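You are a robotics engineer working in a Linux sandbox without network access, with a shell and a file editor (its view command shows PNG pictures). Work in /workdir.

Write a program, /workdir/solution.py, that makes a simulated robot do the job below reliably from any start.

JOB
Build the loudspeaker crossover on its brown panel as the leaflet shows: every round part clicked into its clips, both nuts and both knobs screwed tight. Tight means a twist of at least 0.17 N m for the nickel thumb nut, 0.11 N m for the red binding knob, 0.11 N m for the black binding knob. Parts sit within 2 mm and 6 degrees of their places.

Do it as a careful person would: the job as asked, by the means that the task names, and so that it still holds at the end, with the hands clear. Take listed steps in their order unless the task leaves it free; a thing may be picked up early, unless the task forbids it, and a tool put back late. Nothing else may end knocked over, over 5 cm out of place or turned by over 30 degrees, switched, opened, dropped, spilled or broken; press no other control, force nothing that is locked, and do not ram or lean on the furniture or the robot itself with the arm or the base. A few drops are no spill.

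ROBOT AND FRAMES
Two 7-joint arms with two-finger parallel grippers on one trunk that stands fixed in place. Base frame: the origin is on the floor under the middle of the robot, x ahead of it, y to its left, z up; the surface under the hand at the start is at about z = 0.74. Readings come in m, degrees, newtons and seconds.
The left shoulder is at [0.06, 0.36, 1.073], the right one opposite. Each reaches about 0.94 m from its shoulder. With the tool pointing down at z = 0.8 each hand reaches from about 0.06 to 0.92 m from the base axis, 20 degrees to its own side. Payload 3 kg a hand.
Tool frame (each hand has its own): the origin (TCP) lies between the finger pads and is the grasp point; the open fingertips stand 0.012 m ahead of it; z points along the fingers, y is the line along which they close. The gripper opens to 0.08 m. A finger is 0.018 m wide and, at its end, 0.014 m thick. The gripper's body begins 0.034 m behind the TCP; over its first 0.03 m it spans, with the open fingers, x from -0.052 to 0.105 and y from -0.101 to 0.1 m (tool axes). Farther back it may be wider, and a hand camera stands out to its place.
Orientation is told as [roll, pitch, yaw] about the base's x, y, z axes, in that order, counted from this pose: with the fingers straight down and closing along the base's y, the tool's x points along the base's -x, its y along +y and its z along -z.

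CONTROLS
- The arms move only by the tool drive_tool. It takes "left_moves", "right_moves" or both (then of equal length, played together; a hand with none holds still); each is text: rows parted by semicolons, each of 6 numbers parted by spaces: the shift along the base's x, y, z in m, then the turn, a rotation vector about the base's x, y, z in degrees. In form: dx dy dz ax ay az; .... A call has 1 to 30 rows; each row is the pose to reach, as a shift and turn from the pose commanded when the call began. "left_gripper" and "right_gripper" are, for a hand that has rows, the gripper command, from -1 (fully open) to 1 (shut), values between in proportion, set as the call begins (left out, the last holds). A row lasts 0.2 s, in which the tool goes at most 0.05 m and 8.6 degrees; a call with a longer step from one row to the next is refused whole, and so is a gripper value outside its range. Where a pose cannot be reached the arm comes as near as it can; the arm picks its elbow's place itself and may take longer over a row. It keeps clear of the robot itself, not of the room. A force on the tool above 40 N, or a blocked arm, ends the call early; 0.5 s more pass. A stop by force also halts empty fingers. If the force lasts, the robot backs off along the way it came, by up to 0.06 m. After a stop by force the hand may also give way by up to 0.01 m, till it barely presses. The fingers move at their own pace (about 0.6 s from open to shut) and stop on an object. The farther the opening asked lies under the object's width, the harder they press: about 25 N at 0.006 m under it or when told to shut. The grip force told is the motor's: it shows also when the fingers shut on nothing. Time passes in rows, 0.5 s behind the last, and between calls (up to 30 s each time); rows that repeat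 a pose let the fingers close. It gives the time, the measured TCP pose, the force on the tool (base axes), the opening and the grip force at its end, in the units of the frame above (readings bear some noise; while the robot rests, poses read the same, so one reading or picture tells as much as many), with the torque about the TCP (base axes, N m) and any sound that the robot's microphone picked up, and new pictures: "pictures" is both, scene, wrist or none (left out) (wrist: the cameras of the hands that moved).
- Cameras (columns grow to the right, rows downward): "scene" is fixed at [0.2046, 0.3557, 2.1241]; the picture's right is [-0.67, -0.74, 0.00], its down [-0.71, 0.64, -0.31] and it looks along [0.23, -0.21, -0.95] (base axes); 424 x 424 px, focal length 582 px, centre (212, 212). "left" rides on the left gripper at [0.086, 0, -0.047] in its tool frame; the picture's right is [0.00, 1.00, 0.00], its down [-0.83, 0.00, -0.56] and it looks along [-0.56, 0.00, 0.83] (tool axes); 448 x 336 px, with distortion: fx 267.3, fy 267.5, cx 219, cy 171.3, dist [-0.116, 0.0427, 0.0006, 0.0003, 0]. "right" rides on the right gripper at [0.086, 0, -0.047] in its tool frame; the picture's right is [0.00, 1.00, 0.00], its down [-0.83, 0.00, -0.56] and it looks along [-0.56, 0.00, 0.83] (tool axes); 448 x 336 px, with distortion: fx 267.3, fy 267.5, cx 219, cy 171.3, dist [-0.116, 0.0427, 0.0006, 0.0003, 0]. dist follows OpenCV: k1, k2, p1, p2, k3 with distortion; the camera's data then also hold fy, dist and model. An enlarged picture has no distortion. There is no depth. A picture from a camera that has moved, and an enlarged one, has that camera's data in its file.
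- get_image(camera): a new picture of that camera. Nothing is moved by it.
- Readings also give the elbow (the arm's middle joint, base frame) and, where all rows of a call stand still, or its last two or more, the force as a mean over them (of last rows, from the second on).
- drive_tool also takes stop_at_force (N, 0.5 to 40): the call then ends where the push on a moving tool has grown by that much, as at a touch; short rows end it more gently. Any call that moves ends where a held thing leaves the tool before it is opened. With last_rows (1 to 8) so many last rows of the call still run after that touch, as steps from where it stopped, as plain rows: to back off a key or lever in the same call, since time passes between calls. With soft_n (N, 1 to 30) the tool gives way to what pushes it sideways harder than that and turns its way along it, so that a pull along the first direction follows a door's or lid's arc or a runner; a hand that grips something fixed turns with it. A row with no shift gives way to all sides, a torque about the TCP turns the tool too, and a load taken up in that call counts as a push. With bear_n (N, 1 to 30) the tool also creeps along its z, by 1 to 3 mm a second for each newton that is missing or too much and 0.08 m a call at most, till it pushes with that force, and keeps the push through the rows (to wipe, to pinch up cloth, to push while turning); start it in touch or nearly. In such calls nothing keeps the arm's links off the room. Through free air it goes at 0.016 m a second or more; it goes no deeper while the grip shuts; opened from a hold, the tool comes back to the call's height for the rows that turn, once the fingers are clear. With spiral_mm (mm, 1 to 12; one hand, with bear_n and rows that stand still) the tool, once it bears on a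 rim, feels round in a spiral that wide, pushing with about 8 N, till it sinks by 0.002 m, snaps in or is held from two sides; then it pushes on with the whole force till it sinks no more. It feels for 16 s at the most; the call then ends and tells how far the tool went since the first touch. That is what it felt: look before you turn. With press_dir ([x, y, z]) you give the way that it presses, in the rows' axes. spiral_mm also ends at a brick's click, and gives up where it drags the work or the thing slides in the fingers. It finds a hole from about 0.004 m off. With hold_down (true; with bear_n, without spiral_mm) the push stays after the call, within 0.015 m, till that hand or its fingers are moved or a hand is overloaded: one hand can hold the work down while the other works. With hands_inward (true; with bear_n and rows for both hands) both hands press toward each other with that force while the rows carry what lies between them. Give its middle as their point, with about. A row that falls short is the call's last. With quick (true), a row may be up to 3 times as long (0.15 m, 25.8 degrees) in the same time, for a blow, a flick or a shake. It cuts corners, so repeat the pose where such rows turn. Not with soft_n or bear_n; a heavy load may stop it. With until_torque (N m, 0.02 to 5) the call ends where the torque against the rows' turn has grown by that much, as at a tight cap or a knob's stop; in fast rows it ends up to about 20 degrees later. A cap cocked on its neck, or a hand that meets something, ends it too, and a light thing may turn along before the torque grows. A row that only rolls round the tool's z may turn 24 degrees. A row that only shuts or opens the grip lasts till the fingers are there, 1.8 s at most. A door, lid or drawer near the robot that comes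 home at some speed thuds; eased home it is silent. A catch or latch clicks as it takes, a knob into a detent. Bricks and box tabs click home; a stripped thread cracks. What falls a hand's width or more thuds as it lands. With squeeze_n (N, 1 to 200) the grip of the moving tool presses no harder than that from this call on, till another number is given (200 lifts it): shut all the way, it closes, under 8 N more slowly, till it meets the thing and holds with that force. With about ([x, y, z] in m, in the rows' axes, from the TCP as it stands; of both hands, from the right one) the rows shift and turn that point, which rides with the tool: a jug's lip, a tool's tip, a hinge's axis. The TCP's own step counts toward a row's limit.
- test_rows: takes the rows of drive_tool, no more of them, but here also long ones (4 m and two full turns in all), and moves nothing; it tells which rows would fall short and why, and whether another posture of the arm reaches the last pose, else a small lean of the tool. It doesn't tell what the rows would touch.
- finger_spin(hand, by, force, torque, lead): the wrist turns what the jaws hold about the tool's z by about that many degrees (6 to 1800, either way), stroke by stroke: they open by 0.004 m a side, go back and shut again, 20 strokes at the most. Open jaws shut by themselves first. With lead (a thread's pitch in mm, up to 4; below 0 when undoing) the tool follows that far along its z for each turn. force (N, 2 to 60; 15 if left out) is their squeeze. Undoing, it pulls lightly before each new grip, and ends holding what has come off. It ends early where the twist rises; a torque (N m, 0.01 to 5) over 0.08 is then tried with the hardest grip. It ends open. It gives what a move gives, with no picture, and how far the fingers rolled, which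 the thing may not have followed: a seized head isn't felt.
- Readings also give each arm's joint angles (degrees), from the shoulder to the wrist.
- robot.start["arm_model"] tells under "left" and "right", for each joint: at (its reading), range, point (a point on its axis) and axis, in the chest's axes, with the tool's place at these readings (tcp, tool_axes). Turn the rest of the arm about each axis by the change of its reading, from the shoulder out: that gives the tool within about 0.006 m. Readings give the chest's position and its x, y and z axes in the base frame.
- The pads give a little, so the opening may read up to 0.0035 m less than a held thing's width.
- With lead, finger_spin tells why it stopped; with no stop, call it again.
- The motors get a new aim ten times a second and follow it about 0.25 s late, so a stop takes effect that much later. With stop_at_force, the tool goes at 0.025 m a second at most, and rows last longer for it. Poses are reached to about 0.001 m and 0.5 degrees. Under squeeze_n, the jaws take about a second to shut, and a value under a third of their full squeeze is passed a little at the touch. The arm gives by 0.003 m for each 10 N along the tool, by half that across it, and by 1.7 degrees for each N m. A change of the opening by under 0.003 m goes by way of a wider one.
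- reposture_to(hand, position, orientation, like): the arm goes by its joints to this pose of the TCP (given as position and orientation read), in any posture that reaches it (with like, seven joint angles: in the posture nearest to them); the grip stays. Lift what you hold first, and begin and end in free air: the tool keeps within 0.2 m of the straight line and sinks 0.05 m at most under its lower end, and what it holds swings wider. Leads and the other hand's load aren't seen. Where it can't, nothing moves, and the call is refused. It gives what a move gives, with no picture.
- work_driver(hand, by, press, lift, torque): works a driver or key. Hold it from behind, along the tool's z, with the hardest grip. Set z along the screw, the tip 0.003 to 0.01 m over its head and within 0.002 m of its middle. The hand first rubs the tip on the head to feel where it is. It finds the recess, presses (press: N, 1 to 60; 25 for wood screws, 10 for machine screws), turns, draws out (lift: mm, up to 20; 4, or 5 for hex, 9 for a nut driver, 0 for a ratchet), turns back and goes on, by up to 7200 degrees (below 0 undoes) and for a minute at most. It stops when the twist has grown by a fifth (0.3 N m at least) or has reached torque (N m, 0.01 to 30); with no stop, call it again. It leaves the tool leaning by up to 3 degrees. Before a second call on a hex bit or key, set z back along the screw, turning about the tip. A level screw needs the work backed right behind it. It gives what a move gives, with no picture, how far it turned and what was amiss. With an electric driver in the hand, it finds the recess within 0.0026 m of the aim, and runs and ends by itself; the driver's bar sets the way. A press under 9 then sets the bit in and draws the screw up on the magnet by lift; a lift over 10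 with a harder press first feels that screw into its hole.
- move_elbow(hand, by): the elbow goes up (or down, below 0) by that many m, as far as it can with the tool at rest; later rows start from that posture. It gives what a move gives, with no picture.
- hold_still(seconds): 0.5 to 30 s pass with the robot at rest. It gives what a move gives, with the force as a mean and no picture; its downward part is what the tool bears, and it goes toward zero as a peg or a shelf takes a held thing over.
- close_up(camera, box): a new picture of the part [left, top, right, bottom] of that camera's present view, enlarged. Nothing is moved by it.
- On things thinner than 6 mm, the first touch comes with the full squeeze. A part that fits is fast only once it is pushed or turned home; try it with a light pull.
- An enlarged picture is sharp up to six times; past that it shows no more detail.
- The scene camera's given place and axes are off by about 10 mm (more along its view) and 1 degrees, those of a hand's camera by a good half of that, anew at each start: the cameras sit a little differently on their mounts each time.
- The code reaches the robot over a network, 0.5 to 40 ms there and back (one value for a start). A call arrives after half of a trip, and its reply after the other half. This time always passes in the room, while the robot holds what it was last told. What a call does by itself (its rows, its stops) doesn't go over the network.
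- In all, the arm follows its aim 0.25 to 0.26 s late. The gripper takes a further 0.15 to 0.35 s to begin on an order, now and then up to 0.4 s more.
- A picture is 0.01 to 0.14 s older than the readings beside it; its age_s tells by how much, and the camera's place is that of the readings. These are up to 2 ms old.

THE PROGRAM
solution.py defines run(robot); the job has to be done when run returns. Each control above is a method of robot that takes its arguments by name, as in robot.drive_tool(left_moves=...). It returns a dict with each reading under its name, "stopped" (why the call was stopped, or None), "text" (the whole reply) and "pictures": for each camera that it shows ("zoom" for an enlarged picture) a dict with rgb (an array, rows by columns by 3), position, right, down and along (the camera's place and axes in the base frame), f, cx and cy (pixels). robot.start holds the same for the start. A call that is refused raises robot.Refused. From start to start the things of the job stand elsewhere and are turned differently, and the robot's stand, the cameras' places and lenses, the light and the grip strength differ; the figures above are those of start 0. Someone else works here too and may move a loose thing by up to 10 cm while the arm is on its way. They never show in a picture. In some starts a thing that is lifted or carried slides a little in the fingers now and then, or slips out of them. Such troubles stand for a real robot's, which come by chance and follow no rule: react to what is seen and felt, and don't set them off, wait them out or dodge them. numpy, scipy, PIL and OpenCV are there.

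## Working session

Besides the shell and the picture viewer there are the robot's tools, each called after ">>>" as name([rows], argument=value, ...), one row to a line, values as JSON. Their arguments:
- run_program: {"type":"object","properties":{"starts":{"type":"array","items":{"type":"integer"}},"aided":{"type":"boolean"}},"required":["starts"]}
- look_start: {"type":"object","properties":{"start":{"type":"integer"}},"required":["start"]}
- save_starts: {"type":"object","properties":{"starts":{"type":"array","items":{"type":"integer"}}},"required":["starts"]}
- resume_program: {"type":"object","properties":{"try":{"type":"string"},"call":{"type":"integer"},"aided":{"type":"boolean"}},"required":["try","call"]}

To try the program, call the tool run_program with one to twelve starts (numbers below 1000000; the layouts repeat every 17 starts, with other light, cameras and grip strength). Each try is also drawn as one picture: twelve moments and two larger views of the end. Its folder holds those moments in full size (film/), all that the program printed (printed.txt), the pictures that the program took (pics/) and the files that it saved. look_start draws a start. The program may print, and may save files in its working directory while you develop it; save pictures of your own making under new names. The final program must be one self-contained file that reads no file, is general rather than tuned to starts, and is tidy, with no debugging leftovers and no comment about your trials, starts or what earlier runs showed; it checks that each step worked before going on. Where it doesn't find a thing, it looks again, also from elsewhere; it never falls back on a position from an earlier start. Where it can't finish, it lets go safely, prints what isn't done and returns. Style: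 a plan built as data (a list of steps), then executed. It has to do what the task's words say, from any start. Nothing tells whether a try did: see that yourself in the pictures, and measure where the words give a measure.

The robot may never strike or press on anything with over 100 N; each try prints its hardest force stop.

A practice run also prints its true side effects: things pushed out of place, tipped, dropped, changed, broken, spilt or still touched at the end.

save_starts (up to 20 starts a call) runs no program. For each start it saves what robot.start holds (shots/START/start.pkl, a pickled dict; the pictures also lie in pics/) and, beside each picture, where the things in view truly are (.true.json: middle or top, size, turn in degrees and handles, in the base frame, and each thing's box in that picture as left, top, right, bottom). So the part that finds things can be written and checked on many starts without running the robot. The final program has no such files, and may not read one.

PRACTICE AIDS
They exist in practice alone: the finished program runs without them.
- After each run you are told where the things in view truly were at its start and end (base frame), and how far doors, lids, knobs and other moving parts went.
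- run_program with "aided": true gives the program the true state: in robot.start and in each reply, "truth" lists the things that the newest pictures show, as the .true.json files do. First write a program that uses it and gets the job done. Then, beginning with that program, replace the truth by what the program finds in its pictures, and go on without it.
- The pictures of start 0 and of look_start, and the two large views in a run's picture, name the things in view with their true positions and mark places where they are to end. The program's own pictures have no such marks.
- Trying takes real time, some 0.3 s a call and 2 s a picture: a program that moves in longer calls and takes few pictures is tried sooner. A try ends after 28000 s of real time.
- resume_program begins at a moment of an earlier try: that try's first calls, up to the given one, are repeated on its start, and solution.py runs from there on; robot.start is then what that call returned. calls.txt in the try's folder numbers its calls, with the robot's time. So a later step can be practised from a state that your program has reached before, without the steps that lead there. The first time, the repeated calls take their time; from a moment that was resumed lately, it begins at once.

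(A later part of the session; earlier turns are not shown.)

```bash
cd /workdir; cat src/e_room.py; sed -n 1,230p src/f_bench.py
```

```text
# ---------------------------------------------------------------- choosing poses for the hand

# Points on the hand in mm of the tool frame; a finger's y counts outward from its pad.
FINGER = MM * np.array([(x, y, 12.5) for x in np.linspace(-9, 9, 5) for y in np.linspace(0, 14, 5)] +
                       [(x, y, z) for x in (-9, 0, 9) for y, z in ((0, 3), (14, 3), (0, -6), (14, -6), (19, -10), (26, -16))])
BODY = MM * np.array([(x, y, -34 if abs(y) < 80 else -41) for x in (-15, 15) for y in np.linspace(-101, 101, 17)] +
                     [(x, y, -43 - max(x - 45, 0) / 4) for x in np.linspace(-52, 105, 14) for y in (-22, 0, 22)] +
                     [(x, y, z) for x in (-24, 24) for y in np.linspace(-101, 101, 9) for z in (-62, -95)] +
                     [revolved(r, z, t) for r, z in ((50, -75), (60, -150), (60, -220)) for t in np.arange(12) * np.pi / 6])
FINGERTIP = 0.0125
TILTS = np.arange(-35, 56, 5.0)


def fingers(openings):
    one = FINGER + np.multiply.outer(openings, LEFT / 2)[..., None, :]
    return np.concatenate([one, one * [1, -1, 1]], -2)


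class Room:
    """How high things stand on the table: known things as they are (exact), spread to the sides by a little (tight) and
    by more (loose), things that may be there (doubtful), and all of them together (highest)."""

    def __init__(self, table, heights):
        self.cells = table.cells
        self.exact, self.tight, self.loose = (cv2.dilate(np.float32(heights), disc(radius)) for radius in (0, 1, 3))
        self.doubtful = np.float32(table.doubt * (TABLE_Z + UNKNOWN_HEIGHT))
        sides = cv2.dilate(np.float32(table.slope), disc(9)) - 9 * table.STEP * LEAFLET_SLOPE
        self.highest = np.max([self.loose, cv2.dilate(self.doubtful, disc(3)), sides], 0)

    def sunk(self, heights, places, axes, points):
        """How deep points of the tool frame lie in these heights, at each of many poses."""
        spots = places[:, None] + points @ axes.swapaxes(1, 2)
        return heights[self.cells(spots)] - spots[..., 2]

    def crowding(self, places, axes, openings):
        """A cost on poses at which the hand touches things or comes near them."""
        tips = places[:, None] + fingers(openings) @ axes.swapaxes(1, 2)
        at, z = self.cells(tips), tips[..., 2]
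        exact = np.clip((self.exact[at] - z).max(1) / MM, 0, 10)
        tight, loose = np.clip((self.tight[at] - z) / MM + 1.4, 0, 4), np.clip((self.loose[at] - z) / MM, 0, 4)
        doubtful = self.doubtful[at] - z > 0.01
        body = np.maximum(self.sunk(self.highest, places, axes, BODY).max(1) / MM + 7, 0)
        return 2 * exact + 15 * tight.mean(1) + tight.max(1) + 1.5 * loose.mean(1) + 12 * doubtful.mean(1) + body ** 2 / 2


@dataclass(eq=False)
class Pose:
    """A pose for a hand; spare is how far short of it the fingers would still find a hold."""
    arm: Arm
    place: np.ndarray
    axes: np.ndarray
    opening: float
    cost: float
    spare: float = 0.0

    def back(self, by):
        return self.place - by * self.axes[:, 2]


def tilted(axes, degrees):
    """Tool axes turned about the line along which the fingers close."""
    return axes @ Rotation.from_rotvec(np.multiply.outer(degrees, LEFT), degrees=True).as_matrix()


def skew(kind, axes):
    """The tilt of the hand that makes a part lie or stand as on the panel, from the part's axis in the tool frame."""
    x, z = axes[..., 0], axes[..., 2]
    angle = np.degrees(np.arctan2(z, x) if kind.rod else np.arctan2(x, -z))
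    return np.where(np.abs(axes[..., 1]) > 0.7, 0, angle if kind.sided else wrap(2 * angle) / 2)


def rest_cost(kind, off):
    """A cost on letting a part go that many degrees off its right attitude: it drops back, or stays on its side."""
    off = np.abs(wrap(off) if kind.sided else wrap(2 * off) / 2)
    return np.minimum((off / (10 if kind.sided else 7)) ** 2, 18 + ((off - 90) / 7) ** 2)


def lean_cost(axes):
    return (np.degrees(np.arccos(np.clip(-axes[..., 2, 2], -1, 1))) / 22) ** 2


def grips(part):
    """Ways to take a part: the tool's axes, the part's width between the pads, a shift along the tool's x, and how far
    before the middle of the part's waist the pads find their first hold."""
    kind, ways = part.kind, []
    level = unit(np.cross(part.axis, UP) + 1e-6 * LEFT)
    across = range(-16, 17, 4) if kind.rod else (-7, -4, -2, 0, 2, 4, 7)
    lines = [(turn(part.axis, angle) @ level, 2 * kind.radius, across) for angle in range(0, 360, 10)]
    for sign, angle in itertools.product((-1, 1), np.radians([0, -10, 10, -20, 20, -30, 30]) if kind.rod else []):
        cos, sin = math.cos(angle), math.sin(angle)
        corner = abs(kind.length / 2 * abs(sin) - kind.radius * cos) / MM if angle else -3
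        lines.append((sign * (cos * part.axis + sin * level), kind.length * cos + 2 * kind.radius * abs(sin),
                      [shift for shift in (-10, -7, -4, -2, 0, 2, 4, 7, 10) if abs(shift) + corner < 7.5]))
    for line, width, shifts in lines:
        if abs(line[2]) < 0.6:
            down = unit(line[2] * line - UP)
            upright = np.c_[np.cross(line, down), line, down]
            for tilt in [np.clip(-skew(kind, upright.T @ part.axis), TILTS[0], TILTS[-1]), *TILTS[1::2]]:
                axes = tilted(upright, tilt)
                for shift in np.array(shifts) * MM:
                    if abs(line @ part.axis) > 0.999:
                        lead = math.sqrt(kind.radius ** 2 - max(abs(shift) - 0.006, 0) ** 2)
                    else:
                        lead = np.ptp(kind.waist[:, 1]) / 2 * MM * (abs(axes[:, 2] @ part.axis) > 0.95)
                    ways.append((axes, width, shift, max(lead - 0.003, 0)))
    return (np.array(column) for column in zip(*ways))


def best_grasp(room, arms, part, seats, step, bias):
    """The best pose in which to take a part, minding what comes after. Seats tells for each arm what it costs to fit
    the part; bias adds the caller's own costs."""
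    kind = part.kind
    axes, widths, shifts, leads = grips(part)
    held = part.axis @ axes
    off = skew(kind, held)
    staged = 12 + (rest_cost(kind, off[:, None] - TILTS[1:-1]) + np.abs(TILTS[1:-1]) / 20).min(1)
    square = (np.abs(off) < SQUARE[step.action] - 2) & (np.abs(held[:, 1]) < 0.7)
    direct = np.where(square & (np.abs(shifts) < (0.005 if kind.rod else 0.0025)), 0.4 * np.abs(off), BARRED)
    awkward = lean_cost(axes) + (200 if kind.rod else 500) * np.abs(shifts) + 4 * (widths > kind.length + 1e-6) * kind.rod
    options = []
    for bite in np.unique([*np.maximum(kind.bite - np.array([0, 0.7, 1.4, 2.5, 4, 5, 6.5]) * MM, MM), -MM, -4 * MM]):
        fit = np.flatnonzero(bite + leads > 0.0009)
        if not len(fit):
            continue
        turns, spare = axes[fit], bite + leads[fit] - 0.0005
        places = part.waist() + (bite - FINGERTIP) * turns[..., 2] - shifts[fit, None] * turns[..., 0]
        closed = room.crowding(places, turns, widths[fit] + 0.003) + awkward[fit]
        closed += room.crowding(places - 0.02 * turns[..., 2], turns, widths[fit] + 0.012)
        closed += (1 + kind.sided) * (0.008 / bite if bite > 0 else 8 + 0.004 / spare)
        for play, tax in ((0.014, 0), (0.008, 1.5)):
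            costs = closed + room.crowding(places, turns, widths[fit] + play) + tax
            for arm in arms:
                total = costs + arm.strain(places, turns) + np.minimum(direct + seats[arm], staged)[fit]
                total += bias(arm, places, turns)
                i = total.argmin()
                options.append(Pose(arm, places[i], turns[i], widths[fit][i] + play, total[i], spare[i]))
    return min(options, key=lambda pose: pose.cost)


def best_seat(room, arm, held, seat):
    """The best pose of the tool that brings a held part (given in the tool frame) to its seat."""
    kind = held.kind
    along = math.degrees(math.atan2(seat.axis[1], seat.axis[0]))
    yaws = [along, along + 180] if kind.rod else np.arange(-180, 180, 15)
    axes = tilted(np.array([attitude(yaw=yaw) for yaw in yaws]), skew(kind, held.axis))
    places, openings = seat.centre - axes @ held.centre, np.full(len(axes), 2 * kind.radius + 0.006)
    costs = room.crowding(places + 0.003 * UP, axes, openings) + arm.strain(places, axes) + 0.6 * (1 + axes[:, 0, 0])
    i = (costs + 0.2 * np.linalg.norm(axes - arm.axes, axis=(1, 2))).argmin()
    return Pose(arm, places[i], axes[i], openings[i], costs[i])


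def next_seat(arm, held, seat):
    """The pose of the tool that brings a held part to its seat with the least turn of the hand."""
    yaw = lean_and_yaw(arm.axes)[1]
    yaw += wrap(2 * (math.degrees(math.atan2(seat.axis[1], seat.axis[0])) - yaw)) / 2 * held.kind.rod
    axes = tilted(attitude(yaw=yaw), skew(held.kind, held.axis))
    return Pose(arm, seat.centre - axes @ held.centre, axes, 2 * held.kind.radius + 0.006, 0.0)


def best_rest(room, arms, arm, held, panel):
    """The best pose of the tool in which to set a held part down on the free table before the panel."""
    kind = held.kind
    off = skew(kind, held.axis)
    tilts = np.r_[np.clip(off, TILTS[0], TILTS[-1]), TILTS]
    axes = np.concatenate([tilted(attitude(yaw=yaw), tilts) for yaw in range(-180, 180, 30)])
    lying = axes @ held.axis
    wrong = np.tile(rest_cost(kind, off - tilts) * (abs(held.axis[1]) < 0.7), 12) + 4 * lying[:, 0] ** 2
    openings, options = np.full(len(axes), arm.width + 0.008), []
    ring = 0.05 * np.array([revolved(r, 0, t) for r in (0, 0.4, 0.7, 1) for t in np.arange(16) * np.pi / 8])
    for ahead, left in np.mgrid[-130:-261:-30, -180:181:30].reshape(2, -1).T:
        spot = panel_to_base(panel, [ahead, left, -PANEL_SIZE[2]])
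        taken = np.mean(room.highest[room.cells(spot + ring)] > TABLE_Z + 0.002)
        if taken < 0.3:
            places = spot + np.outer(reach_down(kind, lying), UP) - axes @ held.centre
            costs = wrong + room.crowding(places + 0.002 * UP, axes, openings) + arm.strain(places, axes) + 0.5 * lean_cost(axes)
            costs += 200 * taken + sum(100 * max(0.05 - other.slack(spot, TOOL_DOWN), 0) for other in arms) - ahead / 100
            i = costs.argmin()
            options.append(Pose(arm, places[i], axes[i], openings[i], costs[i]))
    if not options:
        raise Trouble('there is no free place on the table')
    return min(options, key=lambda pose: pose.cost)


# ---------------------------------------------------------------- the work

class Bench:
    """What the robot knows of the work, and the ways in which it looks at it and handles it."""

    def __init__(self, robot):
        self.sounds = []
        self.arms = [Arm(robot, side, self.sounds) for side in ('left', 'right')]
        self.panel = self.table = self.held = None
        self.loose, self.pegs, self.phantoms, self.done, self.tried = [], [], [], [], []
        self.chance, self.offsets = np.random.default_rng(0), itertools.cycle((0.02, -0.06, 0.05, -0.02))

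    def to_do(self):
        return [step for step in PLAN if step not in self.done]

    def fitted(self):
        return [step.seated(self.panel) for step in self.done]

    def room(self, without=None):
        parts = [part for part in self.loose + self.fitted() if part is not without]
        return Room(self.table, self.table.with_parts(self.table.with_panel(self.panel), parts))

    def carried(self):
        return self.held.out_of(self.arm.place, self.arm.axes)

    def holds(self):
        """Whether the fingers stand as far apart as the held part is wide."""
        kind, end_on = self.held.kind, abs(self.held.axis[1]) > 0.7
        least, most = (kind.length, math.hypot(kind.length, 2 * kind.radius)) if end_on else (2 * kind.radius,) * 2
        return least - 0.0045 < self.arm.width < most + 0.002

    # ------------------------------------------------------------ getting about

    def cross(self, place, axes, opening=None):
        """Takes the working hand to a pose: straight if the way is free, else over what is in the way. Where it comes
        down near things, it goes slowly and stops at a touch."""
        arm, top, guard = self.arm, -np.inf, {}
        far = np.linalg.norm(np.r_[place - arm.place, turn_between(arm.axes, axes) * MM]) > 0.08
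        brisk = far and self.held is None
        if self.table:
            room, poses = self.room(), arm.way(place, axes, 0.004, 3)
            points = np.vstack([BODY, fingers(arm.width), fingers(opening or arm.width)] +
                               ([surface(self.held, 4.0)] if self.held else []))
            lack = room.sunk(room.highest, poses[:, :3], np.array([leaning(pose) for pose in poses]), points).max(1)
            guard = {'stop_at_force': 8} if lack[-1] > -0.025 else {}
            lack += 0.025 if brisk else 0.015 if far else 0.008
            top = (poses[:, 2] + lack).max() if lack.max() > 0 else top
        if top > arm.place[2]:
            arm.move(np.r_[arm.place[:2], top])
        arm.move(np.r_[place[:2], max(top, place[2])], axes, brisk, opening=opening, **({} if far else guard))
        if top > place[2]:
            arm.move(place, axes, **guard)

    def travel(self, place, axes, opening=None):
        """As cross, and sees to it that the arm comes down to its work with its elbow up and its shoulder unwound."""
        arm, low = self.arm, place[2] < SURVEY_Z - 0.05
        for _ in range(2):
            if low and (abs(arm.joints[2]) > 90 or arm.joints[1] < 0 and arm.place[2] > SURVEY_Z - 0.05):
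                self.unwind()
            self.cross(place, axes, opening)
            if not low or abs(arm.joints[2]) < 90:
                break
        if low and abs(arm.joints[2]) > 45:
            arm.raise_elbow()

    def unwind(self):
        arm = self.arm
        high = np.array([min(arm.place[0], READY[0]), arm.place[1], max(arm.place[2], READY[2])])
        if np.linalg.norm(high - arm.place) > 0.01:
            self.cross(high, arm.axes)
        before = arm.joints  #DEV
        arm.unwind()
        log('unwind', before, arm.joints, arm.place)  #DEV

    def park(self):
        self.cross(PARKED * np.array([1, self.arm.outward, 1]), TOOL_DOWN)

    def use(self, arm):
        if arm is not self.arm:
            self.park()
            self.arm = arm

    # ------------------------------------------------------------ finding things

    def spot_panel(self):
        """The panel's rough place, from high above."""
        for ahead, outward in ((0.42, 0.08), (0.5, 0.2), (0.4, -0.05), (0.35, 0.3)):
            self.travel(np.array([ahead, outward * self.arm.outward, 1.05]), TOOL_DOWN)
            match, panel, _ = spot_panel(self.arm.picture())
            log('spot', round(match, 2), panel)  #DEV
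            if match > 0.5:
                return panel
        raise Trouble('the panel is not to be seen')

    def get_bearings(self):
        """Finds the panel, calibrates each camera on it, and maps the table."""
        self.arm, sights = self.arms[1], []
        for arm in self.arms:
            self.use(arm)
            for attempt in range(3):
                found = calibrate(arm, self.spot_panel() if attempt or self.panel is None else self.panel)
                if found is not None:
                    break
            else:
                raise Trouble('the %s camera cannot be calibrated on the panel' % arm.side)
            self.panel = found
            sights += self.overlook(self.panel, SURVEY_VIEWS)
        self.map_table(sights)
        self.pegs = [part for part in self.loose if part.kind is DISC]

    def overlook(self, middle, stations):
        """Wide views from stations round a place."""
        arm, sights = self.arm, []
        for ahead, outward, yaw in stations:
            if np.abs(arm.joints[[0, 2]]).max() > 120:
                self.unwind()
            axes = attitude(yaw=yaw)
            place = [min(middle[0] + ahead, self.panel[0] + 0.235), middle[1] + arm.outward * outward, SURVEY_Z]
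            self.travel(arm.within_reach(np.array(place), axes), axes)
            sights.append(arm.sight())
        return sights

    def map_table(self, sights):
        self.table = Table(self.panel, sights)
        wanted = Counter(step.kind for step in self.to_do())
        self.loose = self.table.find_parts(self.panel, wanted, self.fitted(), self.phantoms, self.loose)
        self.table.level(self.panel, self.loose + self.fitted())
        log('found', len(self.loose), 'of', sum(wanted.values()), [(p.kind.name[:9], round(p.match, 2)) for p in self.loose if p.match < 0.62])  #DEV
        keep('map', self, sights)  #DEV
        self.table.take([])

    def survey(self):
        """Looks over the whole table anew, each time from somewhat other places."""
        sights, middle = [], self.panel[:2] + [next(self.offsets), self.chance.uniform(-0.02, 0.02)]
        for arm in sorted(self.arms, key=lambda arm: arm is not self.arm):
            self.use(arm)
            sights += self.overlook(middle, SURVEY_VIEWS)
        self.map_table(sights)

    def search_near(self, kind, place):
        """Looks for one part round the place where it last was."""
        self.table.take(self.overlook(place, SEARCH_VIEWS))
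        finds = self.table.find_parts(self.panel, {kind: 1}, self.loose + self.fitted(), self.phantoms)
        log('search', kind.name, place, finds and (finds[0].centre, finds[0].axis, finds[0].match))  #DEV
        self.loose += [part for part in finds if np.linalg.norm(part.centre - place) < 0.25]

    def read_print(self, yaws=(0,)):
        tiles, covers = self.arm.tiles(), self.fitted() + ([self.carried()] if self.held else [])
        panel, count = follow_panel(tiles, self.panel, self.arm.mount, covers, yaws)
        log('track', round(count), ((panel - self.panel) * 1000).round(1), true_panel(panel))  #DEV
        return panel, count

    def track_panel(self):
        """Takes the panel's place anew from the print near the hand; tells whether it was seen about where it was."""
        panel, count = self.read_print()
        steady = count >= 25 and np.linalg.norm((panel - self.panel)[:2]) + 0.1 * abs(panel[3] - self.panel[3]) < 0.0025
        self.panel = panel if steady else self.panel
        return steady

    def find_panel(self):
        """Finds the panel again from farther off."""
        for anew in (False, True):
            self.panel = self.spot_panel() if anew else self.panel
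            self.travel(self.arm.facing(self.panel[:3], 0.2, TOOL_DOWN), TOOL_DOWN)
            panel, count = self.read_print((0, -1.5, 1.5, -3, 3, -5, 5))
            if count >= 60:
                self.panel = panel
                return
        raise Trouble('the print on the panel is not to be seen')

    def look_at(self, part, pose):
        """The part as two close views show it; the hand ends just short of a pose in which it would hold it."""
        arm, sights = self.arm, []
        size = math.hypot(part.kind.radius, part.kind.length / 2)
        room, near = self.room(part), pose.back(0.03 + max(part.kind.length / 2 * abs(part.axis[2]), part.kind.radius))
        sides = near - 0.025 * pose.axes[:, 2] + np.outer([-0.045, 0.045], pose.axes[:, 1])
        axes = np.array([pose.axes] * 2)
        costs = room.crowding(sides, axes, np.full(2, pose.opening)) + arm.strain(sides, axes)
        aside = sides[(costs + np.linalg.norm(sides - arm.place, axis=1)).argmin()]
        aside[2] += max(room.sunk(room.highest, aside[None], axes[:1], BODY).max() + 0.01, 0)
        for place in (arm.within_reach(aside, pose.axes), near):
            self.travel(place, pose.axes, pose.opening)
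            sights.append(Sight(arm.zoom_on(part.centre, size + 0.02), arm.white))
            eye = sights[-1].view.place
            sights[-1].hide([other for other in self.loose + self.fitted() if not overlap(part, other) and
                             np.linalg.norm(other.centre - eye) < np.linalg.norm(part.centre - eye) - 0.005])
        found = close_fit(part, sights, self.table.resting(part.kind))
        log('look', part.kind.name, round(found.match, 2), 'moved', ((found.centre - part.centre) * 1000).round(1), found.axis.round(2), true_error(found))  #DEV
        keep('look', found, sights)  #DEV
        return found

    def check_hold(self):
        """Sees how the part lies between the fingers now."""
        arm, kind = self.arm, self.held.kind
        if not self.holds():
            raise Trouble('the %s has slipped in the fingers' % kind.name)
        sights = [Sight(arm.zoom(IN_HAND_BOX), arm.white)]
        expected, tilt = self.carried(), np.array((0.6, 0.2, 1) if abs(self.held.axis[1]) > 0.7 else (0.2, 1, 0.2))

        def penalty(centres, axes):
            away = np.linalg.norm(centres - expected.centre, axis=1) / MM
            slant = np.degrees(np.arccos(np.clip(axes @ expected.axis, -1, 1)))
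            return np.minimum(0.004 * away ** 2, 0.012 * away) + 0.003 * slant

        found = refine(expected, sights, (1.5, 0.4, 1.5), 5 * tilt, 0.15, penalty, arm.axes)
        if found.match < SURE:
            wide = refine(expected, sights, (6, 0.4, 4), np.maximum(25 * tilt ** 2, 1), 0.6, penalty, arm.axes, count=400)
            found = max(found, refine(wide, sights, (1.5, 0.4, 1.5), 5 * tilt, 0.15, penalty, arm.axes), key=lambda part: part.match)
        held = found.into(arm.place, arm.axes)
        log('hold', round(found.match, 2), (held.centre * 1000).round(1), 'skew', skew(kind, held.axis).round(1), 'was', (self.held.centre * 1000).round(1), 'w', arm.width, true_error(found))  #DEV
        keep('hold', found, sights)  #DEV
        if found.match > LEAST:
            self.held = held

    # ------------------------------------------------------------ handling things

    def plan_grasp(self, part, step, near=None):
        room, seat = self.room(part), step.seated(self.panel)
        usual = [Part(part.kind, depth * UP, AHEAD if part.kind.rod else -UP) for depth in (0.006, 0.011)]
        seats = {arm: min(best_seat(room, arm, held, seat).cost for held in usual) for arm in self.arms}

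        def bias(arm, places, axes):
            costs = 0.7 * (arm is not self.arm) + 0.1 * np.linalg.norm(axes - arm.axes, axis=(1, 2))
            for pose in self.tried:
                closing = axes[..., 1] @ pose.axes[:, 1]
                alike = (closing * (axes[..., 2] @ pose.axes[:, 2])) ** 12
                costs = costs + (7 + 2 * closing) * alike * np.exp(-(np.linalg.norm(places - pose.place, axis=1) / 0.007) ** 2)
```

```bash
cd /workdir; sed -n 230,600p src/f_bench.py
```

```text
                costs = costs + (7 + 2 * closing) * alike * np.exp(-(np.linalg.norm(places - pose.place, axis=1) / 0.007) ** 2)
            if near:
                costs = costs + 3 * np.minimum(np.linalg.norm(axes - near.axes, axis=(1, 2)) + (arm is not near.arm), 1)
            return costs

        return best_grasp(room, self.arms, part, seats, step, bias)

    def choose(self, step):
        """The loose part for a step, and a way to take it; looks for it if none is known."""
        for phantoms in (self.phantoms, []):
            if not any(part.kind is step.kind for part in self.loose):
                self.phantoms = phantoms
                self.survey()
        options = [(part, self.plan_grasp(part, step)) for part in self.loose if part.kind is step.kind]
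        if not options:
            raise Trouble('the %s is nowhere to be seen' % step.kind.name)
        seat = step.seated(self.panel).centre
        return min(options, key=lambda o: o[1].cost + 20 * np.linalg.norm(o[0].centre - seat))

    def take(self, step):
        """Shuts the fingers on the part for a step."""
        part, grasp = self.choose(step)
        for _ in range(3):
            log('grasp', grasp.arm.side, 'cost', round(grasp.cost, 1), grasp.place, np.round(lean_and_yaw(grasp.axes)[0]), np.round(lean_and_yaw(grasp.axes)[1]), 'held', (part.into(grasp.place, grasp.axes).centre * 1000).round(1))  #DEV
            if grasp.cost >= BARRED:
                raise Trouble('the %s is out of reach' % step.kind.name)
            self.use(grasp.arm)
            self.tried.append(grasp)
            found = self.look_at(part, grasp)
            self.loose.remove(part)
            least = max(LIKELY - 0.015 * len(self.tried), LEAST)
            if found.match < least or any(overlap(found, other) for other in self.fitted()):
                self.phantoms.append(part)
                self.search_near(step.kind, part.centre)
                raise Trouble('the %s is not where it was seen' % step.kind.name)
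            part, before = at_rest(found), self.tried.pop()
            self.loose.append(part)
            grasp = self.plan_grasp(part, step, before)
            if grasp.arm is before.arm and np.linalg.norm(turn_between(grasp.axes, before.axes)) < 25:
                break
        self.use(grasp.arm)
        arm, along = self.arm, grasp.axes[:, 2]
        clear = ((grasp.place - surface(part, 3.0)) @ along).max() + FINGERTIP + 0.004
        self.tried.append(grasp)
        self.phantoms += [part] if part.match < SURE else []
        self.travel(grasp.back(clear + 0.012), grasp.axes, grasp.opening)
        arm.settle(grasp.back(clear), grasp.axes, 0.0008)
        met = arm.creep(grasp.place, grasp.axes, along, 0.009, 0.002, 5)
        log('down', met, (arm.axes.T @ (arm.place - grasp.place) * 1000).round(1), arm.force)  #DEV
        if met and (grasp.place - arm.place) @ along > grasp.spare:
            raise Trouble('the fingers met something beside the %s' % step.kind.name)
        if met:
            arm.shift(-0.0007 * along)
        arm.grip(0, squeeze_n=SQUEEZE)
        self.loose.remove(part)
        self.held = squared(part.into(arm.place, arm.axes))
        if not self.holds():
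            width = arm.width
            self.let_go(grasp.opening)
            raise Trouble('the fingers shut to %.0f mm, not on the %s' % (width / MM, step.kind.name))
        self.phantoms = [ghost for ghost in self.phantoms if not overlap(ghost, part)]

    def lift(self):
        arm = self.arm
        on_post = any(np.linalg.norm(base_to_panel(self.panel, self.carried().centre)[:2] - post) < 3 for post in POST_HEIGHTS)
        arm.shift(0.012 * unit(UP - arm.axes[:, 2]), pace=0.004, stop_at_force=4 if on_post else 10)
        if arm.reply['stopped'] and self.holds():
            raise Trouble('the %s is caught on something' % self.let_go().kind.name)
        self.check_hold()

    def let_go(self, opening=0):
        """Opens the fingers a little and draws them back; the part is loose again."""
        arm, part = self.arm, self.carried()
        arm.grip(max(arm.width + 0.0075, opening))
        self.held = None
        self.loose.append(part)
        arm.shift(-0.035 * arm.axes[:, 2], pace=0.012)
        return part

    def set_down(self):
        """Puts the held part on the free table, as nearly in its right attitude as the hand can."""
        arm = self.arm
        rest = best_rest(self.room(), self.arms, arm, self.held, self.panel)
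        log('rest', round(rest.cost, 1), rest.place, np.round(lean_and_yaw(rest.axes)[0]), np.round(lean_and_yaw(rest.axes)[1]))  #DEV
        self.travel(rest.place + (0.014 if self.holds() else 0.03) * UP, rest.axes)
        if self.holds():
            self.check_hold()
        part = self.carried()
        drop = part.centre[2] - reach_down(part.kind, part.axis) - TABLE_Z
        arm.creep(arm.place - (drop + 0.002) * UP, rest.axes, -UP, 0.008, 0.0012, 2.5)
        part = self.let_go()
        self.loose[-1] = at_rest(part, 45)
        self.tried = []

    def held_well(self, step):
        """Whether the part lies in the fingers so that it can be fitted."""
        kind, (aside, _, _), axis = self.held.kind, self.held.centre, self.held.axis
        return abs(skew(kind, axis)) < SQUARE[step.action] and abs(axis[1]) < 0.7 and abs(aside) < (0.007 if kind.rod else 0.003)

    def started(self, step):
        """Whether the held part is already some way into its clips or on its post."""
        part, seat = self.carried(), step.seated(self.panel)
        off = part.centre - seat.centre
        return np.linalg.norm(off[:2]) < 0.003 and off[2] < step.entry() - 0.002 and abs(part.axis @ seat.axis) > 0.98

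    def line_up(self, step):
        """Lifts the held part and brings it just over its clips or its post. Returns the pose at its seat, or None."""
        arm = self.arm
        self.lift()
        for first in (True, False):
            pose = best_seat(self.room(), arm, self.held, step.seated(self.panel))
            if pose.cost > 25 or not self.held_well(step):
                return None
            self.travel(pose.place + (step.entry() + 0.03) * UP, pose.axes)
            if self.track_panel() or not first:
                break
            self.find_panel()
        if step.twist:
            arm.roll(arm.roll_left(1) - 10)
        for height in (0.005, 0.003):
            self.check_hold()
            if not self.held_well(step):
                return None
            pose = next_seat(arm, self.held, step.seated(self.panel))
            arm.settle(pose.place + (step.entry() + height) * UP, pose.axes, 0.0005 if height < 0.004 else 0.002)
        arm.tare()
        return pose

    def clip(self, step, pose):
        """Presses a round part into its clips. Tells whether it was heard to click in."""
        arm = self.arm
        for force in CLIP_FORCES:
            arm.press(pose.place - 0.006 * UP, pose.axes, force)
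            if self.sounds[-1:] == ['snap']:
                break
        log('clip', ((arm.place - pose.place) * 1000).round(1), arm.force, self.sounds)  #DEV
        arm.ease()
        return self.sounds[-1:] == ['snap']

    def slip(self, step, pose):
        """Lowers a part down its post till it rests. Tells whether it was felt to go all the way."""
        arm = self.arm
        arm.press(pose.place - 0.002 * UP, pose.axes, POST_FORCE)
        log('slip', ((arm.place - pose.place) * 1000).round(1), arm.force)  #DEV
        short = arm.place[2] - pose.place[2]
        arm.lift_off()
        log('lifted', round((arm.place[2] - pose.place[2] - short) * 1000, 1), arm.force)  #DEV
        if short > step.entry() - 0.002:
            raise Trouble('the %s missed its post' % step.kind.name)
        return self.holds() and short < 0.003

    def catch_thread(self, step, pose):
        """Presses a nut or knob on its post and turns it, till a light pull finds it fast."""
        arm = self.arm
        for _ in range(3):
            arm.press(pose.place + (THREAD - 0.003) * UP, pose.axes, POST_FORCE - 1)
            log('start', ((arm.place - pose.place) * 1000).round(1), arm.force, true_part(self.carried()))  #DEV
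            if arm.place[2] - pose.place[2] > step.entry() - 0.0005:
                break
            stroke = arm.roll_left(-1)
            turned = arm.roll(-stroke, PITCH * stroke / 360, until_torque=0.1)
            log('first stroke', round(turned), bool(arm.reply['stopped']), ((arm.place - pose.place) * 1000).round(1), arm.force, true_part(self.carried()))  #DEV
            if arm.tug():
                return
            arm.roll(-turned)
        arm.shift(0.01 * UP, pace=0.003, stop_at_force=3)
        raise Trouble('the %s does not catch its thread' % step.kind.name)

    def new_grip(self, step, squeeze):
        """Lets go of a nut or knob on its post, winds the wrist back and takes hold again. Returns the free stroke."""
        arm, kind, seat = self.arm, step.kind, step.seated(self.panel)
        arm.grip(2 * kind.radius + 0.008)
        arm.roll(arm.roll_left(1))
        place = seat.waist() + (FINGERTIP - kind.bite + PITCH) * UP
        arm.settle(place, attitude(yaw=lean_and_yaw(arm.axes)[1]), 0.0007)
        arm.grip(0, squeeze_n=squeeze)
        self.held = seat.into(arm.place, arm.axes)
        if not self.holds():
            self.let_go(2 * kind.radius + 0.008)
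            raise Trouble('the %s has come off its post' % kind.name)
        return arm.roll_left(-1)

    def tighten(self, step):
        """Turns a seated nut or knob on till the fingers slip. Tells whether it stands the twist that makes it tight."""
        arm = self.arm
        for degrees, margin in ((90, 2.0), (30, 1.15)):
            self.new_grip(step, HARD_SQUEEZE)
            before = arm.joints[6]  #DEV
            arm.roll(-degrees, pace=3, until_torque=margin * step.twist)
            log('tighten', margin, round(arm.joints[6] - before), bool(arm.reply['stopped']), arm.reply[arm.side + '_torque'][2], arm.reply[arm.side + '_finger_force'], true_part(step.seated(self.panel)))  #DEV
            if arm.reply['stopped']:
                return True
        return False

    def screw(self, step, pose):
        """Sets a nut or knob on its post, runs it down stroke by stroke and tightens it. Tells that it is tight."""
        arm = self.arm
        self.catch_thread(step, pose)
        for _ in range(12):
            stroke = self.new_grip(step, SQUEEZE)
            before = arm.joints[6]  #DEV
            arm.roll(-stroke, PITCH * stroke / 360, until_torque=0.1)
            log('stroke', round(arm.joints[6] - before), bool(arm.reply['stopped']), arm.force, arm.width, arm.reply['stopped'] and true_part(step.seated(self.panel)))  #DEV
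            if arm.reply['stopped'] and self.tighten(step):
                return True
        raise Trouble('the %s does not come tight' % step.kind.name)

    def inspect(self, step, pose, felt):
        """Looks whether the part that was just let go sits in its place; more strictly if it was not felt to go home."""
        part = self.loose[-1]
        found = self.look_at(step.seated(self.panel), pose)
        if not self.track_panel():
            self.find_panel()
        seat = step.seated(self.panel)
        off, slant = (found.centre - seat.centre) / MM, angle_between(found.axis, seat.axis)
        slant = slant if step.kind.sided else min(slant, 180 - slant)
        log('inspect', off.round(1), round(slant, 1), felt)  #DEV
        self.loose.remove(part)
        level = np.all(np.array([off[2], slant]) < np.array(SITS[step.action]) / (1 if felt else 2.5))
        if found.match > LEAST and level and np.linalg.norm(off) < 4 or felt and FAINT < found.match < LIKELY:
            return
        self.loose.append(found if found.match > LEAST else part)
        raise Trouble('the %s does not sit in its place' % step.kind.name)

    def lost_beneath(self, step):
        """Looks whether the part on which this one is to rest has come off the post; if so, it is to be fitted again."""
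        for under in [other for other in self.done if other.spot == step.spot][-1:]:
            seat = under.seated(self.panel)
            found = self.look_at(seat, self.over(under))
            log('beneath', found.match, (found.centre - seat.centre) * 1000)  #DEV
            if found.match < FAINT or found.match > LIKELY and np.linalg.norm(found.centre - seat.centre) > 0.008:
                self.done.remove(under)
                self.loose.append(found)
                return True
        return False

    def recover(self, step):
        """After a mishap: gets the hand empty and clear."""
        arm = self.arm
        if not self.held:
            arm.shift(-0.02 * arm.axes[:, 2], pace=0.01)
            return
        caught = self.started(step) or arm.shift(0.02 * UP, pace=0.004, stop_at_force=6)['stopped']
        arm.grip(0)
        if arm.width < 0.003:
            part, self.held = self.carried(), None
            self.search_near(part.kind, part.centre * [1, 1, 0] + TABLE_Z * UP)
        elif caught:
            self.let_go()
        else:
            self.set_down()

    def attempt(self, step):
        """One try at a step. Tells whether it is done, or the part was only set down to be taken in a better way."""
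        self.take(step)
        if self.started(step) and self.held_well(step):
            pose = next_seat(self.arm, self.held, step.seated(self.panel))
            self.arm.tare()
        else:
            pose = self.line_up(step)
        if not pose:
            self.set_down()
            return False
        felt = getattr(self, step.action)(step, pose)
        self.let_go()
        if step.twist:
            self.arm.raise_elbow()
        self.inspect(step, self.over(step) if step.twist else pose, felt)
        return True

    def over(self, step):
        """An easy pose in which the hand would hold a part that sits on its post."""
        usual = Part(step.kind, (FINGERTIP - step.kind.bite) * UP, -UP)
        return best_seat(self.room(), self.arm, usual, step.seated(self.panel))

    def carry_out(self, step):
        """Does one step of the plan and checks it; tries again where it goes wrong."""
        self.tried, troubles, upset = [], [], False
        self.phantoms = [replace(peg, kind=step.kind) for peg in self.pegs if peg.kind is not step.kind]
        self.sounds.clear()
        for _ in range(ATTEMPTS):
            try:
                if upset:
                    self.recover(step)
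                    if self.lost_beneath(step):
                        return
                    if len(troubles) % 4 == 0:
                        self.survey()
                upset = False
                if self.attempt(step):
                    self.done.append(step)
                    return
            except Trouble as error:
                print('%s; trying again' % error)
                log('TROUBLE', error)  #DEV
                troubles, upset = troubles + [error], True
        raise troubles[-1] if troubles else Trouble('the %s cannot be taken the right way' % step.kind.name)

    def withdraw(self, step):
        """Lets go of what the hand may still hold, and takes it clear of the work."""
        for way_out in (lambda: self.held and self.recover(step), lambda: self.held and self.let_go(), self.park):
            try:
                way_out()
            except Trouble as error:
                print('While withdrawing: %s.' % error)


def at_rest(part, within=6):
    """The part set lying or standing, if it nearly is."""
    for axis in (UP, -UP, unit(part.axis * [1, 1, 0])):
        if angle_between(part.axis, axis) < within:
            sinks = reach_down(part.kind, part.axis) - reach_down(part.kind, axis) if within > 10 else 0
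            return replace(part, centre=part.centre - sinks * UP, axis=axis)
    return part


def squared(held):
    """A part, in the tool frame, as the pads set it when they shut."""
    axis = held.axis if abs(held.axis[1]) > 0.7 else unit(held.axis * [1, 0, 1])
    return replace(held, centre=held.centre * [1, 0, 1], axis=axis)


def run(robot):
    robot = Spy(robot)  #DEV
    bench, step = Bench(robot), PLAN[0]
    try:
        bench.get_bearings()
        for _ in range(2 * len(PLAN)):
            for step in bench.to_do()[:1]:
                log('STEP', step.kind.name, step.spot)  #DEV
                bench.carry_out(step)
    except Trouble as error:
        print('Stopped: %s.' % error)
    last_checks(bench)  #DEV
    bench.withdraw(step)
    left = [step.kind.name for step in bench.to_do()]
    print('Not done: %s.' % ', '.join(left) if left else 'The crossover is built.')
    report(bench)  #DEV
```

```bash
cd /workdir; cat dev/spy.py; for d in runs/027_*; do echo == $d; grep -a -E "tighten|TROUBLE|last|final" $d/log.txt | cut -c1-200; done
```

```text
import pickle, time, traceback
np.set_printoptions(suppress=True, linewidth=250, precision=4)
LOG = open('log.txt', 'w'); CALLS = open('moves.txt', 'w'); KEPT = []
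LIMIT = 3200
class G: t = 0; n = 0; truth = {}; off = None; panel = None; robot = None; fresh = []; real = time.time()
def trace(*a): print('   ', *a, file=CALLS, flush=True)
def log(*a): print('%d/%.0f' % (G.n, G.t), *a, file=LOG, flush=True)
class Spy:
    def __init__(s, robot): s.r = robot; s.start = robot.start; s.Refused = robot.Refused; G.robot = s; s.note(robot.start)
    def note(s, r):
        G.t = r.get('time_s', G.t)
        if r.get('truth'):
            G.fresh = r['truth']
            for t in r['truth']:
                if 'panel' in t['name']: G.panel = (np.array(t['centre']), t['yaw'], G.t)
    def __getattr__(s, n):
        def f(**k):
            G.n += 1
            if G.t > LIMIT: log('TIME LIMIT'); raise SystemError('time limit')
            try: r = getattr(s.r, n)(**k)
            except s.Refused as e: log('REFUSED', n, k, e); raise
            s.note(r)
            heard = [l for l in r['text'].split('\n') if l.startswith('heard') or 'short' in l]
            if heard: log('  ', n, heard, r.get('heard'))
            if n == 'move_elbow': log('elbow', r[k['hand'] + '_elbow'], r[k['hand'] + '_joint angles'], r['stopped'])
            if n == 'drive_tool':
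                side = 'left' if 'left_moves' in k else 'right'; rows = k[side + '_moves'].split(';')
                print(G.n, G.t, side[0], len(rows), np.array(rows[-1].split(), float), {a: b for a, b in k.items() if 'moves' not in a}, '->', r[side + '_position'], r[side + '_orientation'], r[side + '_wrist_force'], r[side + '_torque'][2], r[side + '_grip_width'], r[side + '_finger_force'], r[side + '_joint angles'], r[side + '_elbow'], r['stopped'] and r['stopped'][:70], heard, file=CALLS, flush=True)
                if r['stopped'] and 'grew by the amount' not in r['stopped']: log('   stop:', r['stopped'][:150])
            return r
        return f
def true_panel(panel):
    if G.panel is None or G.t - G.panel[2] > 3: return ''
    G.off = np.zeros(3)
    return 'TRUE err %s yaw %.1f/%.0f' % (((panel[:2] - G.off[:2] - G.panel[0][:2]) * 1000).round(1), np.degrees(panel[3]), G.panel[1])
def nearest(part):
    c = [t for t in G.fresh if t['name'] == part.kind.name]
    return min(c, key=lambda t: np.linalg.norm(t['centre'] - part.centre)) if c else None
def true_error(part):
    t = nearest(part)
    return '' if t is None else 'TRUE err %s tilt %s' % (((part.centre - (0 if G.off is None else G.off) - t['centre']) * 1000).round(1), t['tilt'])
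def true_part(part):
    if not G.truth_on: return ''
    side = min(('left', 'right'), key=lambda s: np.linalg.norm(G.bench.arms[s == 'right'].place - part.centre))
    G.robot.close_up(camera=side, box=[190, 240, 250, 285]); t = nearest(part)
    return '' if t is None else 'TRUE %s yaw %s tilt %s' % (t['centre'], t['yaw'], t['tilt'])
def draw(view, part):
    rgb = view.rgb.copy(); k = part.kind; a = part.axis; eye = view.place - part.centre; e1 = unit(eye - (eye @ a) * a + 1e-9); F = np.c_[e1, np.cross(a, e1), a]; e = eye @ F / .001
    r = k.rims; vis = np.maximum(((e - r[:, :3]) * r[:, 6:9]).sum(1), ((e - r[:, :3]) * r[:, 9:12]).sum(1)) > 0
    f = k.flanks; c = np.minimum(f[:, 0] / e[0], 1); P = np.vstack([r[vis, :3], np.c_[f[:, 0] * c, f[:, 0] * f[:, 2] * np.sqrt(1 - c * c), f[:, 1]]])
    for p in view.pixel(part.centre + P @ F.T * .001): cv2.circle(rgb, tuple(np.rint(p * 16).astype(int).tolist()), 20, (255, 0, 255), -1, cv2.LINE_AA, 4)
    return rgb
def packed(sg): 
    d = dict(sg.view.__dict__); d['rgb'] = cv2.imencode('.png', sg.view.rgb)[1]
    return d, np.packbits(sg.valid), np.median((log_colour(cv2.GaussianBlur(sg.view.rgb.astype(np.float32), (0, 0), .9)) - sg.colour)[::20, ::20].reshape(-1, 3), 0)
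def keep(tag, what, sights):
    if tag == 'map':
        G.bench = what; G.truth_on = 'truth' in G.robot.start
        rec = dict(P=what.panel, parts=[(p.kind.name, p.centre, p.axis, p.match) for p in what.loose])
    else:
        rec = dict(part=(what.kind.name, what.centre, what.axis, what.match), tool=(G.bench.arm.place, G.bench.arm.axes), truth=nearest(what), off=G.off)
        cv2.imwrite('k%04d_%s.jpg' % (G.n, tag), np.hstack([cv2.resize(draw(s.view, what), (448, 336)) for s in sights])[..., ::-1])
    pickle.dump(dict(rec, tag=tag, n=G.n, views=[packed(s) for s in sights]), open('k%04d_%s.pkl' % (G.n, tag), 'wb'))
def last_checks(bench):
    try:
        if bench.table and not bench.held:
            P = bench.panel; bench.find_panel(); log('spot again', bench.spot_panel() - P)
    except Trouble as e: log('last checks', e)
def report(bench):
    log('END done', len(bench.done), 'real %.0f' % (time.time() - G.real), 'panel', bench.panel)
_run = run
def run(robot):
    try: _run(robot)
    except Exception: log(traceback.format_exc()); raise
== runs/027_start59
868/826 tighten 2.0 -28 True -0.06 28.8 
980/983 tighten 2.0 58 True 0.01 29.3 TRUE [0.666, 0.03, 0.771] yaw -80.0 tilt 0
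1336/1390 tighten 2.0 -78 False 0.0 29.4 TRUE [0.656, 0.178, 0.792] yaw -137.0 tilt 0
1341/1396 tighten 1.15 0 True 0.06 28.9 TRUE [0.656, 0.178, 0.792] yaw -137.0 tilt 0
1449/1548 tighten 2.0 84 False 0.2 28.9 TRUE [0.66, 0.098, 0.786] yaw -46.0 tilt 0
1455/1554 tighten 1.15 4 True -0.1 28.9 TRUE [0.66, 0.098, 0.786] yaw -46.0 tilt 0
== runs/027_start60
223/148 TROUBLE the fingers met something beside the white speaker fuse
937/904 tighten 2.0 38 True 0.05 28.4 
1051/1052 tighten 2.0 16 True -0.09 28.8 TRUE [0.614, -0.121, 0.771] yaw 174.0 tilt 0
1409/1437 tighten 2.0 52 True 0.03 31.2 TRUE [0.606, 0.026, 0.792] yaw -165.0 tilt 0
1511/1582 tighten 2.0 77 False 0.03 29.2 TRUE [0.609, -0.055, 0.786] yaw 116.0 tilt 0
1517/1587 tighten 1.15 0 True -0.03 31.2 TRUE [0.609, -0.055, 0.786] yaw 116.0 tilt 0
== runs/027_start62
354/287 TROUBLE the left arm was stopped on its way
911/870 tighten 2.0 10 True -0.08 34.0 
1042/1043 tighten 2.0 14 True -0.17 34.0 TRUE [0.666, 0.028, 0.771] yaw -10.0 tilt 0
1423/1474 tighten 2.0 -43 True -0.05 34.4 TRUE [0.656, 0.177, 0.792] yaw -116.0 tilt 0
1523/1620 tighten 2.0 35 True -0.15 33.7 TRUE [0.66, 0.096, 0.786] yaw -2.0 tilt 0
== runs/027_start64
827/785 tighten 2.0 -46 True -0.11 26.0 
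933/939 tighten 2.0 81 False 0.04 25.7 TRUE [0.665, 0.03, 0.771] yaw -163.0 tilt 0
939/945 tighten 1.15 12 True -0.06 26.2 TRUE [0.665, 0.03, 0.771] yaw -164.0 tilt 0
1328/1394 tighten 2.0 -78 False 0.05 25.8 TRUE [0.656, 0.178, 0.792] yaw 74.0 tilt 0
1337/1403 tighten 1.15 -2 True 0.01 26.1 TRUE [0.656, 0.178, 0.792] yaw 74.0 tilt 0
1440/1547 tighten 2.0 83 False 0.09 26.3 TRUE [0.659, 0.098, 0.786] yaw 167.0 tilt 0
1445/1552 tighten 1.15 0 True 0.01 25.7 TRUE [0.659, 0.098, 0.786] yaw 167.0 tilt 0
== runs/027_start66
858/797 tighten 2.0 25 True -0.02 25.9 
971/948 tighten 2.0 36 True -0.07 26.0 TRUE [0.615, -0.021, 0.771] yaw 46.0 tilt 0
1319/1330 tighten 2.0 81 False 0.09 25.9 TRUE [0.606, 0.127, 0.792] yaw -25.0 tilt 0
1325/1338 tighten 1.15 13 True -0.05 26.3 TRUE [0.606, 0.127, 0.792] yaw -25.0 tilt 0
1432/1483 tighten 2.0 -34 True -0.03 26.0 TRUE [0.609, 0.048, 0.786] yaw 28.0 tilt 0
== runs/027_start68
571/486 TROUBLE the iron-cored coil has slipped in the fingers
648/557 TROUBLE the yellow film capacitor is not where it was seen
953/894 tighten 2.0 19 True -0.06 32.8 TRUE [0.615, -0.067, 0.771] yaw -102.0 tilt 0
1071/1047 tighten 2.0 14 True -0.18 33.6 TRUE [0.615, -0.022, 0.771] yaw 149.0 tilt 0
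1432/1426 tighten 2.0 30 True -0.06 32.8 TRUE [0.606, 0.126, 0.792] yaw -124.0 tilt 0
1535/1560 tighten 2.0 26 True -0.15 33.1 TRUE [0.609, 0.046, 0.786] yaw -101.0 tilt 0
== runs/027_start72
836/753 tighten 2.0 18 True 0.0 30.3 
949/899 tighten 2.0 15 True -0.11 30.5 TRUE [0.615, 0.028, 0.771] yaw 155.0 tilt 0
1293/1270 tighten 2.0 -31 True -0.04 30.1 TRUE [0.606, 0.176, 0.792] yaw -18.0 tilt 0
1401/1403 tighten 2.0 -30 True -0.04 30.5 TRUE [0.609, 0.096, 0.786] yaw 156.0 tilt 0
== runs/027_start84
296/211 TROUBLE the green power resistor is not where it was seen
938/917 tighten 2.0 29 True 0.04 26.8 
1049/1071 tighten 2.0 10 True 0.05 28.7 TRUE [0.615, -0.072, 0.771] yaw 110.0 tilt 0
1407/1470 tighten 2.0 35 True -0.03 30.4 TRUE [0.607, 0.076, 0.792] yaw -103.0 tilt 0
1509/1617 tighten 2.0 27 True -0.02 31.9 TRUE [0.61, -0.004, 0.786] yaw 40.0 tilt 0
== runs/027_start97
420/341 TROUBLE the fingers met something beside the blue film capacitor
856/786 tighten 2.0 30 True 0.0 21.8 TRUE [0.665, 0.033, 0.771] yaw -99.0 tilt 0
971/933 tighten 2.0 38 True 0.01 22.0 TRUE [0.665, 0.079, 0.771] yaw -145.0 tilt 0
1405/1430 tighten 2.0 -78 False 0.18 22.1 TRUE [0.657, 0.226, 0.792] yaw -106.0 tilt 0
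1410/1434 tighten 1.15 -3 True -0.07 21.6 TRUE [0.657, 0.226, 0.792] yaw -107.0 tilt 0
1601/1680 tighten 2.0 -78 False 0.12 22.5 TRUE [0.66, 0.145, 0.786] yaw 91.0 tilt 0
1606/1686 tighten 1.15 -8 True -0.05 21.7 TRUE [0.66, 0.145, 0.786] yaw 91.0 tilt 0
```

```bash
cd /workdir; grep -a -l crack runs/*/log.txt runs/*/moves.txt 2>/dev/null | head; echo "--- not felt:"; grep -a -E "inspect .* False" runs/02[67]_*/log.txt | cut -c1-160; echo "--- inspect count:"; grep -a -c "inspect" runs/027_*/log.txt; echo "--- lifted"; grep -a -h "lifted" runs/027_*/log.txt | awk '{print $3}' | sort -n | uniq -c | tr '\n' ';'; echo; echo "--- stops"; grep -a "stop:" runs/027_*/log.txt | cut -c1-130 | sed 's/.*stop://' | sort | uniq -c; ls dev; ls runs/027_start62 | grep -v "^k"; head -5 runs/027_start62/calls.txt | cut -c1-250; python3 -c "import pyflakes" ; python3 -c "import pycodestyle"
```

```text
--- not felt:
--- inspect count:
runs/027_start59/log.txt:17
runs/027_start60/log.txt:17
runs/027_start62/log.txt:17
runs/027_start64/log.txt:17
runs/027_start66/log.txt:17
runs/027_start68/log.txt:17
runs/027_start72/log.txt:17
runs/027_start84/log.txt:17
runs/027_start97/log.txt:17
--- lifted
      5 1.0;      2 1.1;      2 1.2;      1 1.4;      1 1.5;      1 1.6;      3 1.7;      1 1.8;      6 1.9;      4 2.0;      3 2.1;      9 2.2;      4 2.3;      3 2.5;      2 2.6;      2 2.7;      1 2.8;      4 2.9;
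--- stops
      2  stopped in row 2 (left hand): the force on the tool changed by as much as was asked; the
      2  stopped in row 2 (left hand): the held thing left the tool; the commanded pose is now th
      1  stopped in row 2 (right hand): the force on the tool changed by as much as was asked; th
      1  stopped in row 3 (left hand): the force on the tool changed by as much as was asked; the
      1  stopped in row 4 (left hand): the force on the tool changed by as much as was asked; the
      1  stopped in row 5 (right hand): the force on the tool changed by as much as was asked; 
      1  stopped in row 5 (right hand): the force on the tool changed by as much as was asked; th
      3  stopped in row 6 (left hand): the force on the tool changed by as much as was asked; the
      2  stopped in row 6 (right hand): the force on the tool changed by as much as was asked; 
      2  stopped in row 6 (right hand): the force on the tool changed by as much as was asked; th
      1  stopped in row 7 (left hand): the force on the tool changed by as much as was asked; t
     12  stopped in row 7 (left hand): the force on the tool changed by as much as was asked; the
      1  stopped in row 7 (right hand): the force on the tool changed by as much as was asked; 
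      4  stopped in row 7 (right hand): the force on the tool changed by as much as was asked; th
allpts.npy
ba.py
base.py
build.sh
cal3.npy
data.py
edit.py
fitpanel.py
geo.py
ks.py
looks.py
mkset.py
mon.sh
mv.py
post.py
pr.py
sheet.py
show.py
spy.py
sub.py
sv.py
sv2.py
sv3.py
sv4.py
t1.py
t10.py
t11.py
t12.py
t13.py
t14.py
t15.py
t16.py
t17.py
t18.py
t19.py
t2.py
t20.py
t21.py
t22.py
t23.py
t24.py
t25.py
t26.py
t27.py
t28.py
t29.py
t3.py
t30.py
t31.py
t32.py
t33.py
t34.py
t4.py
t5.py
t6.py
t7.py
t8.py
t9.py
tsurvey.py
tsurvey2.py
tune.py
util.py
x1.py
x2.py
x3.py
x4.py
x5.py
x6.py
x7.py
x8.py
x9.py
calls.txt
film
film.png
log.txt
moves.txt
pics
printed.txt
solution.py
1 1.8 s drive_tool
2 3.1 s drive_tool
3 4.1 s hold_still
4 4.1 s get_image
5 6.9 s drive_toolTraceback (most recent call last):
  File "<string>", line 1, in <module>
    import pyflakes
ModuleNotFoundError: No module named 'pyflakes'
Traceback (most recent call last):
  File "<string>", line 1, in <module>
    import pycodestyle
ModuleNotFoundError: No module named 'pycodestyle'
```

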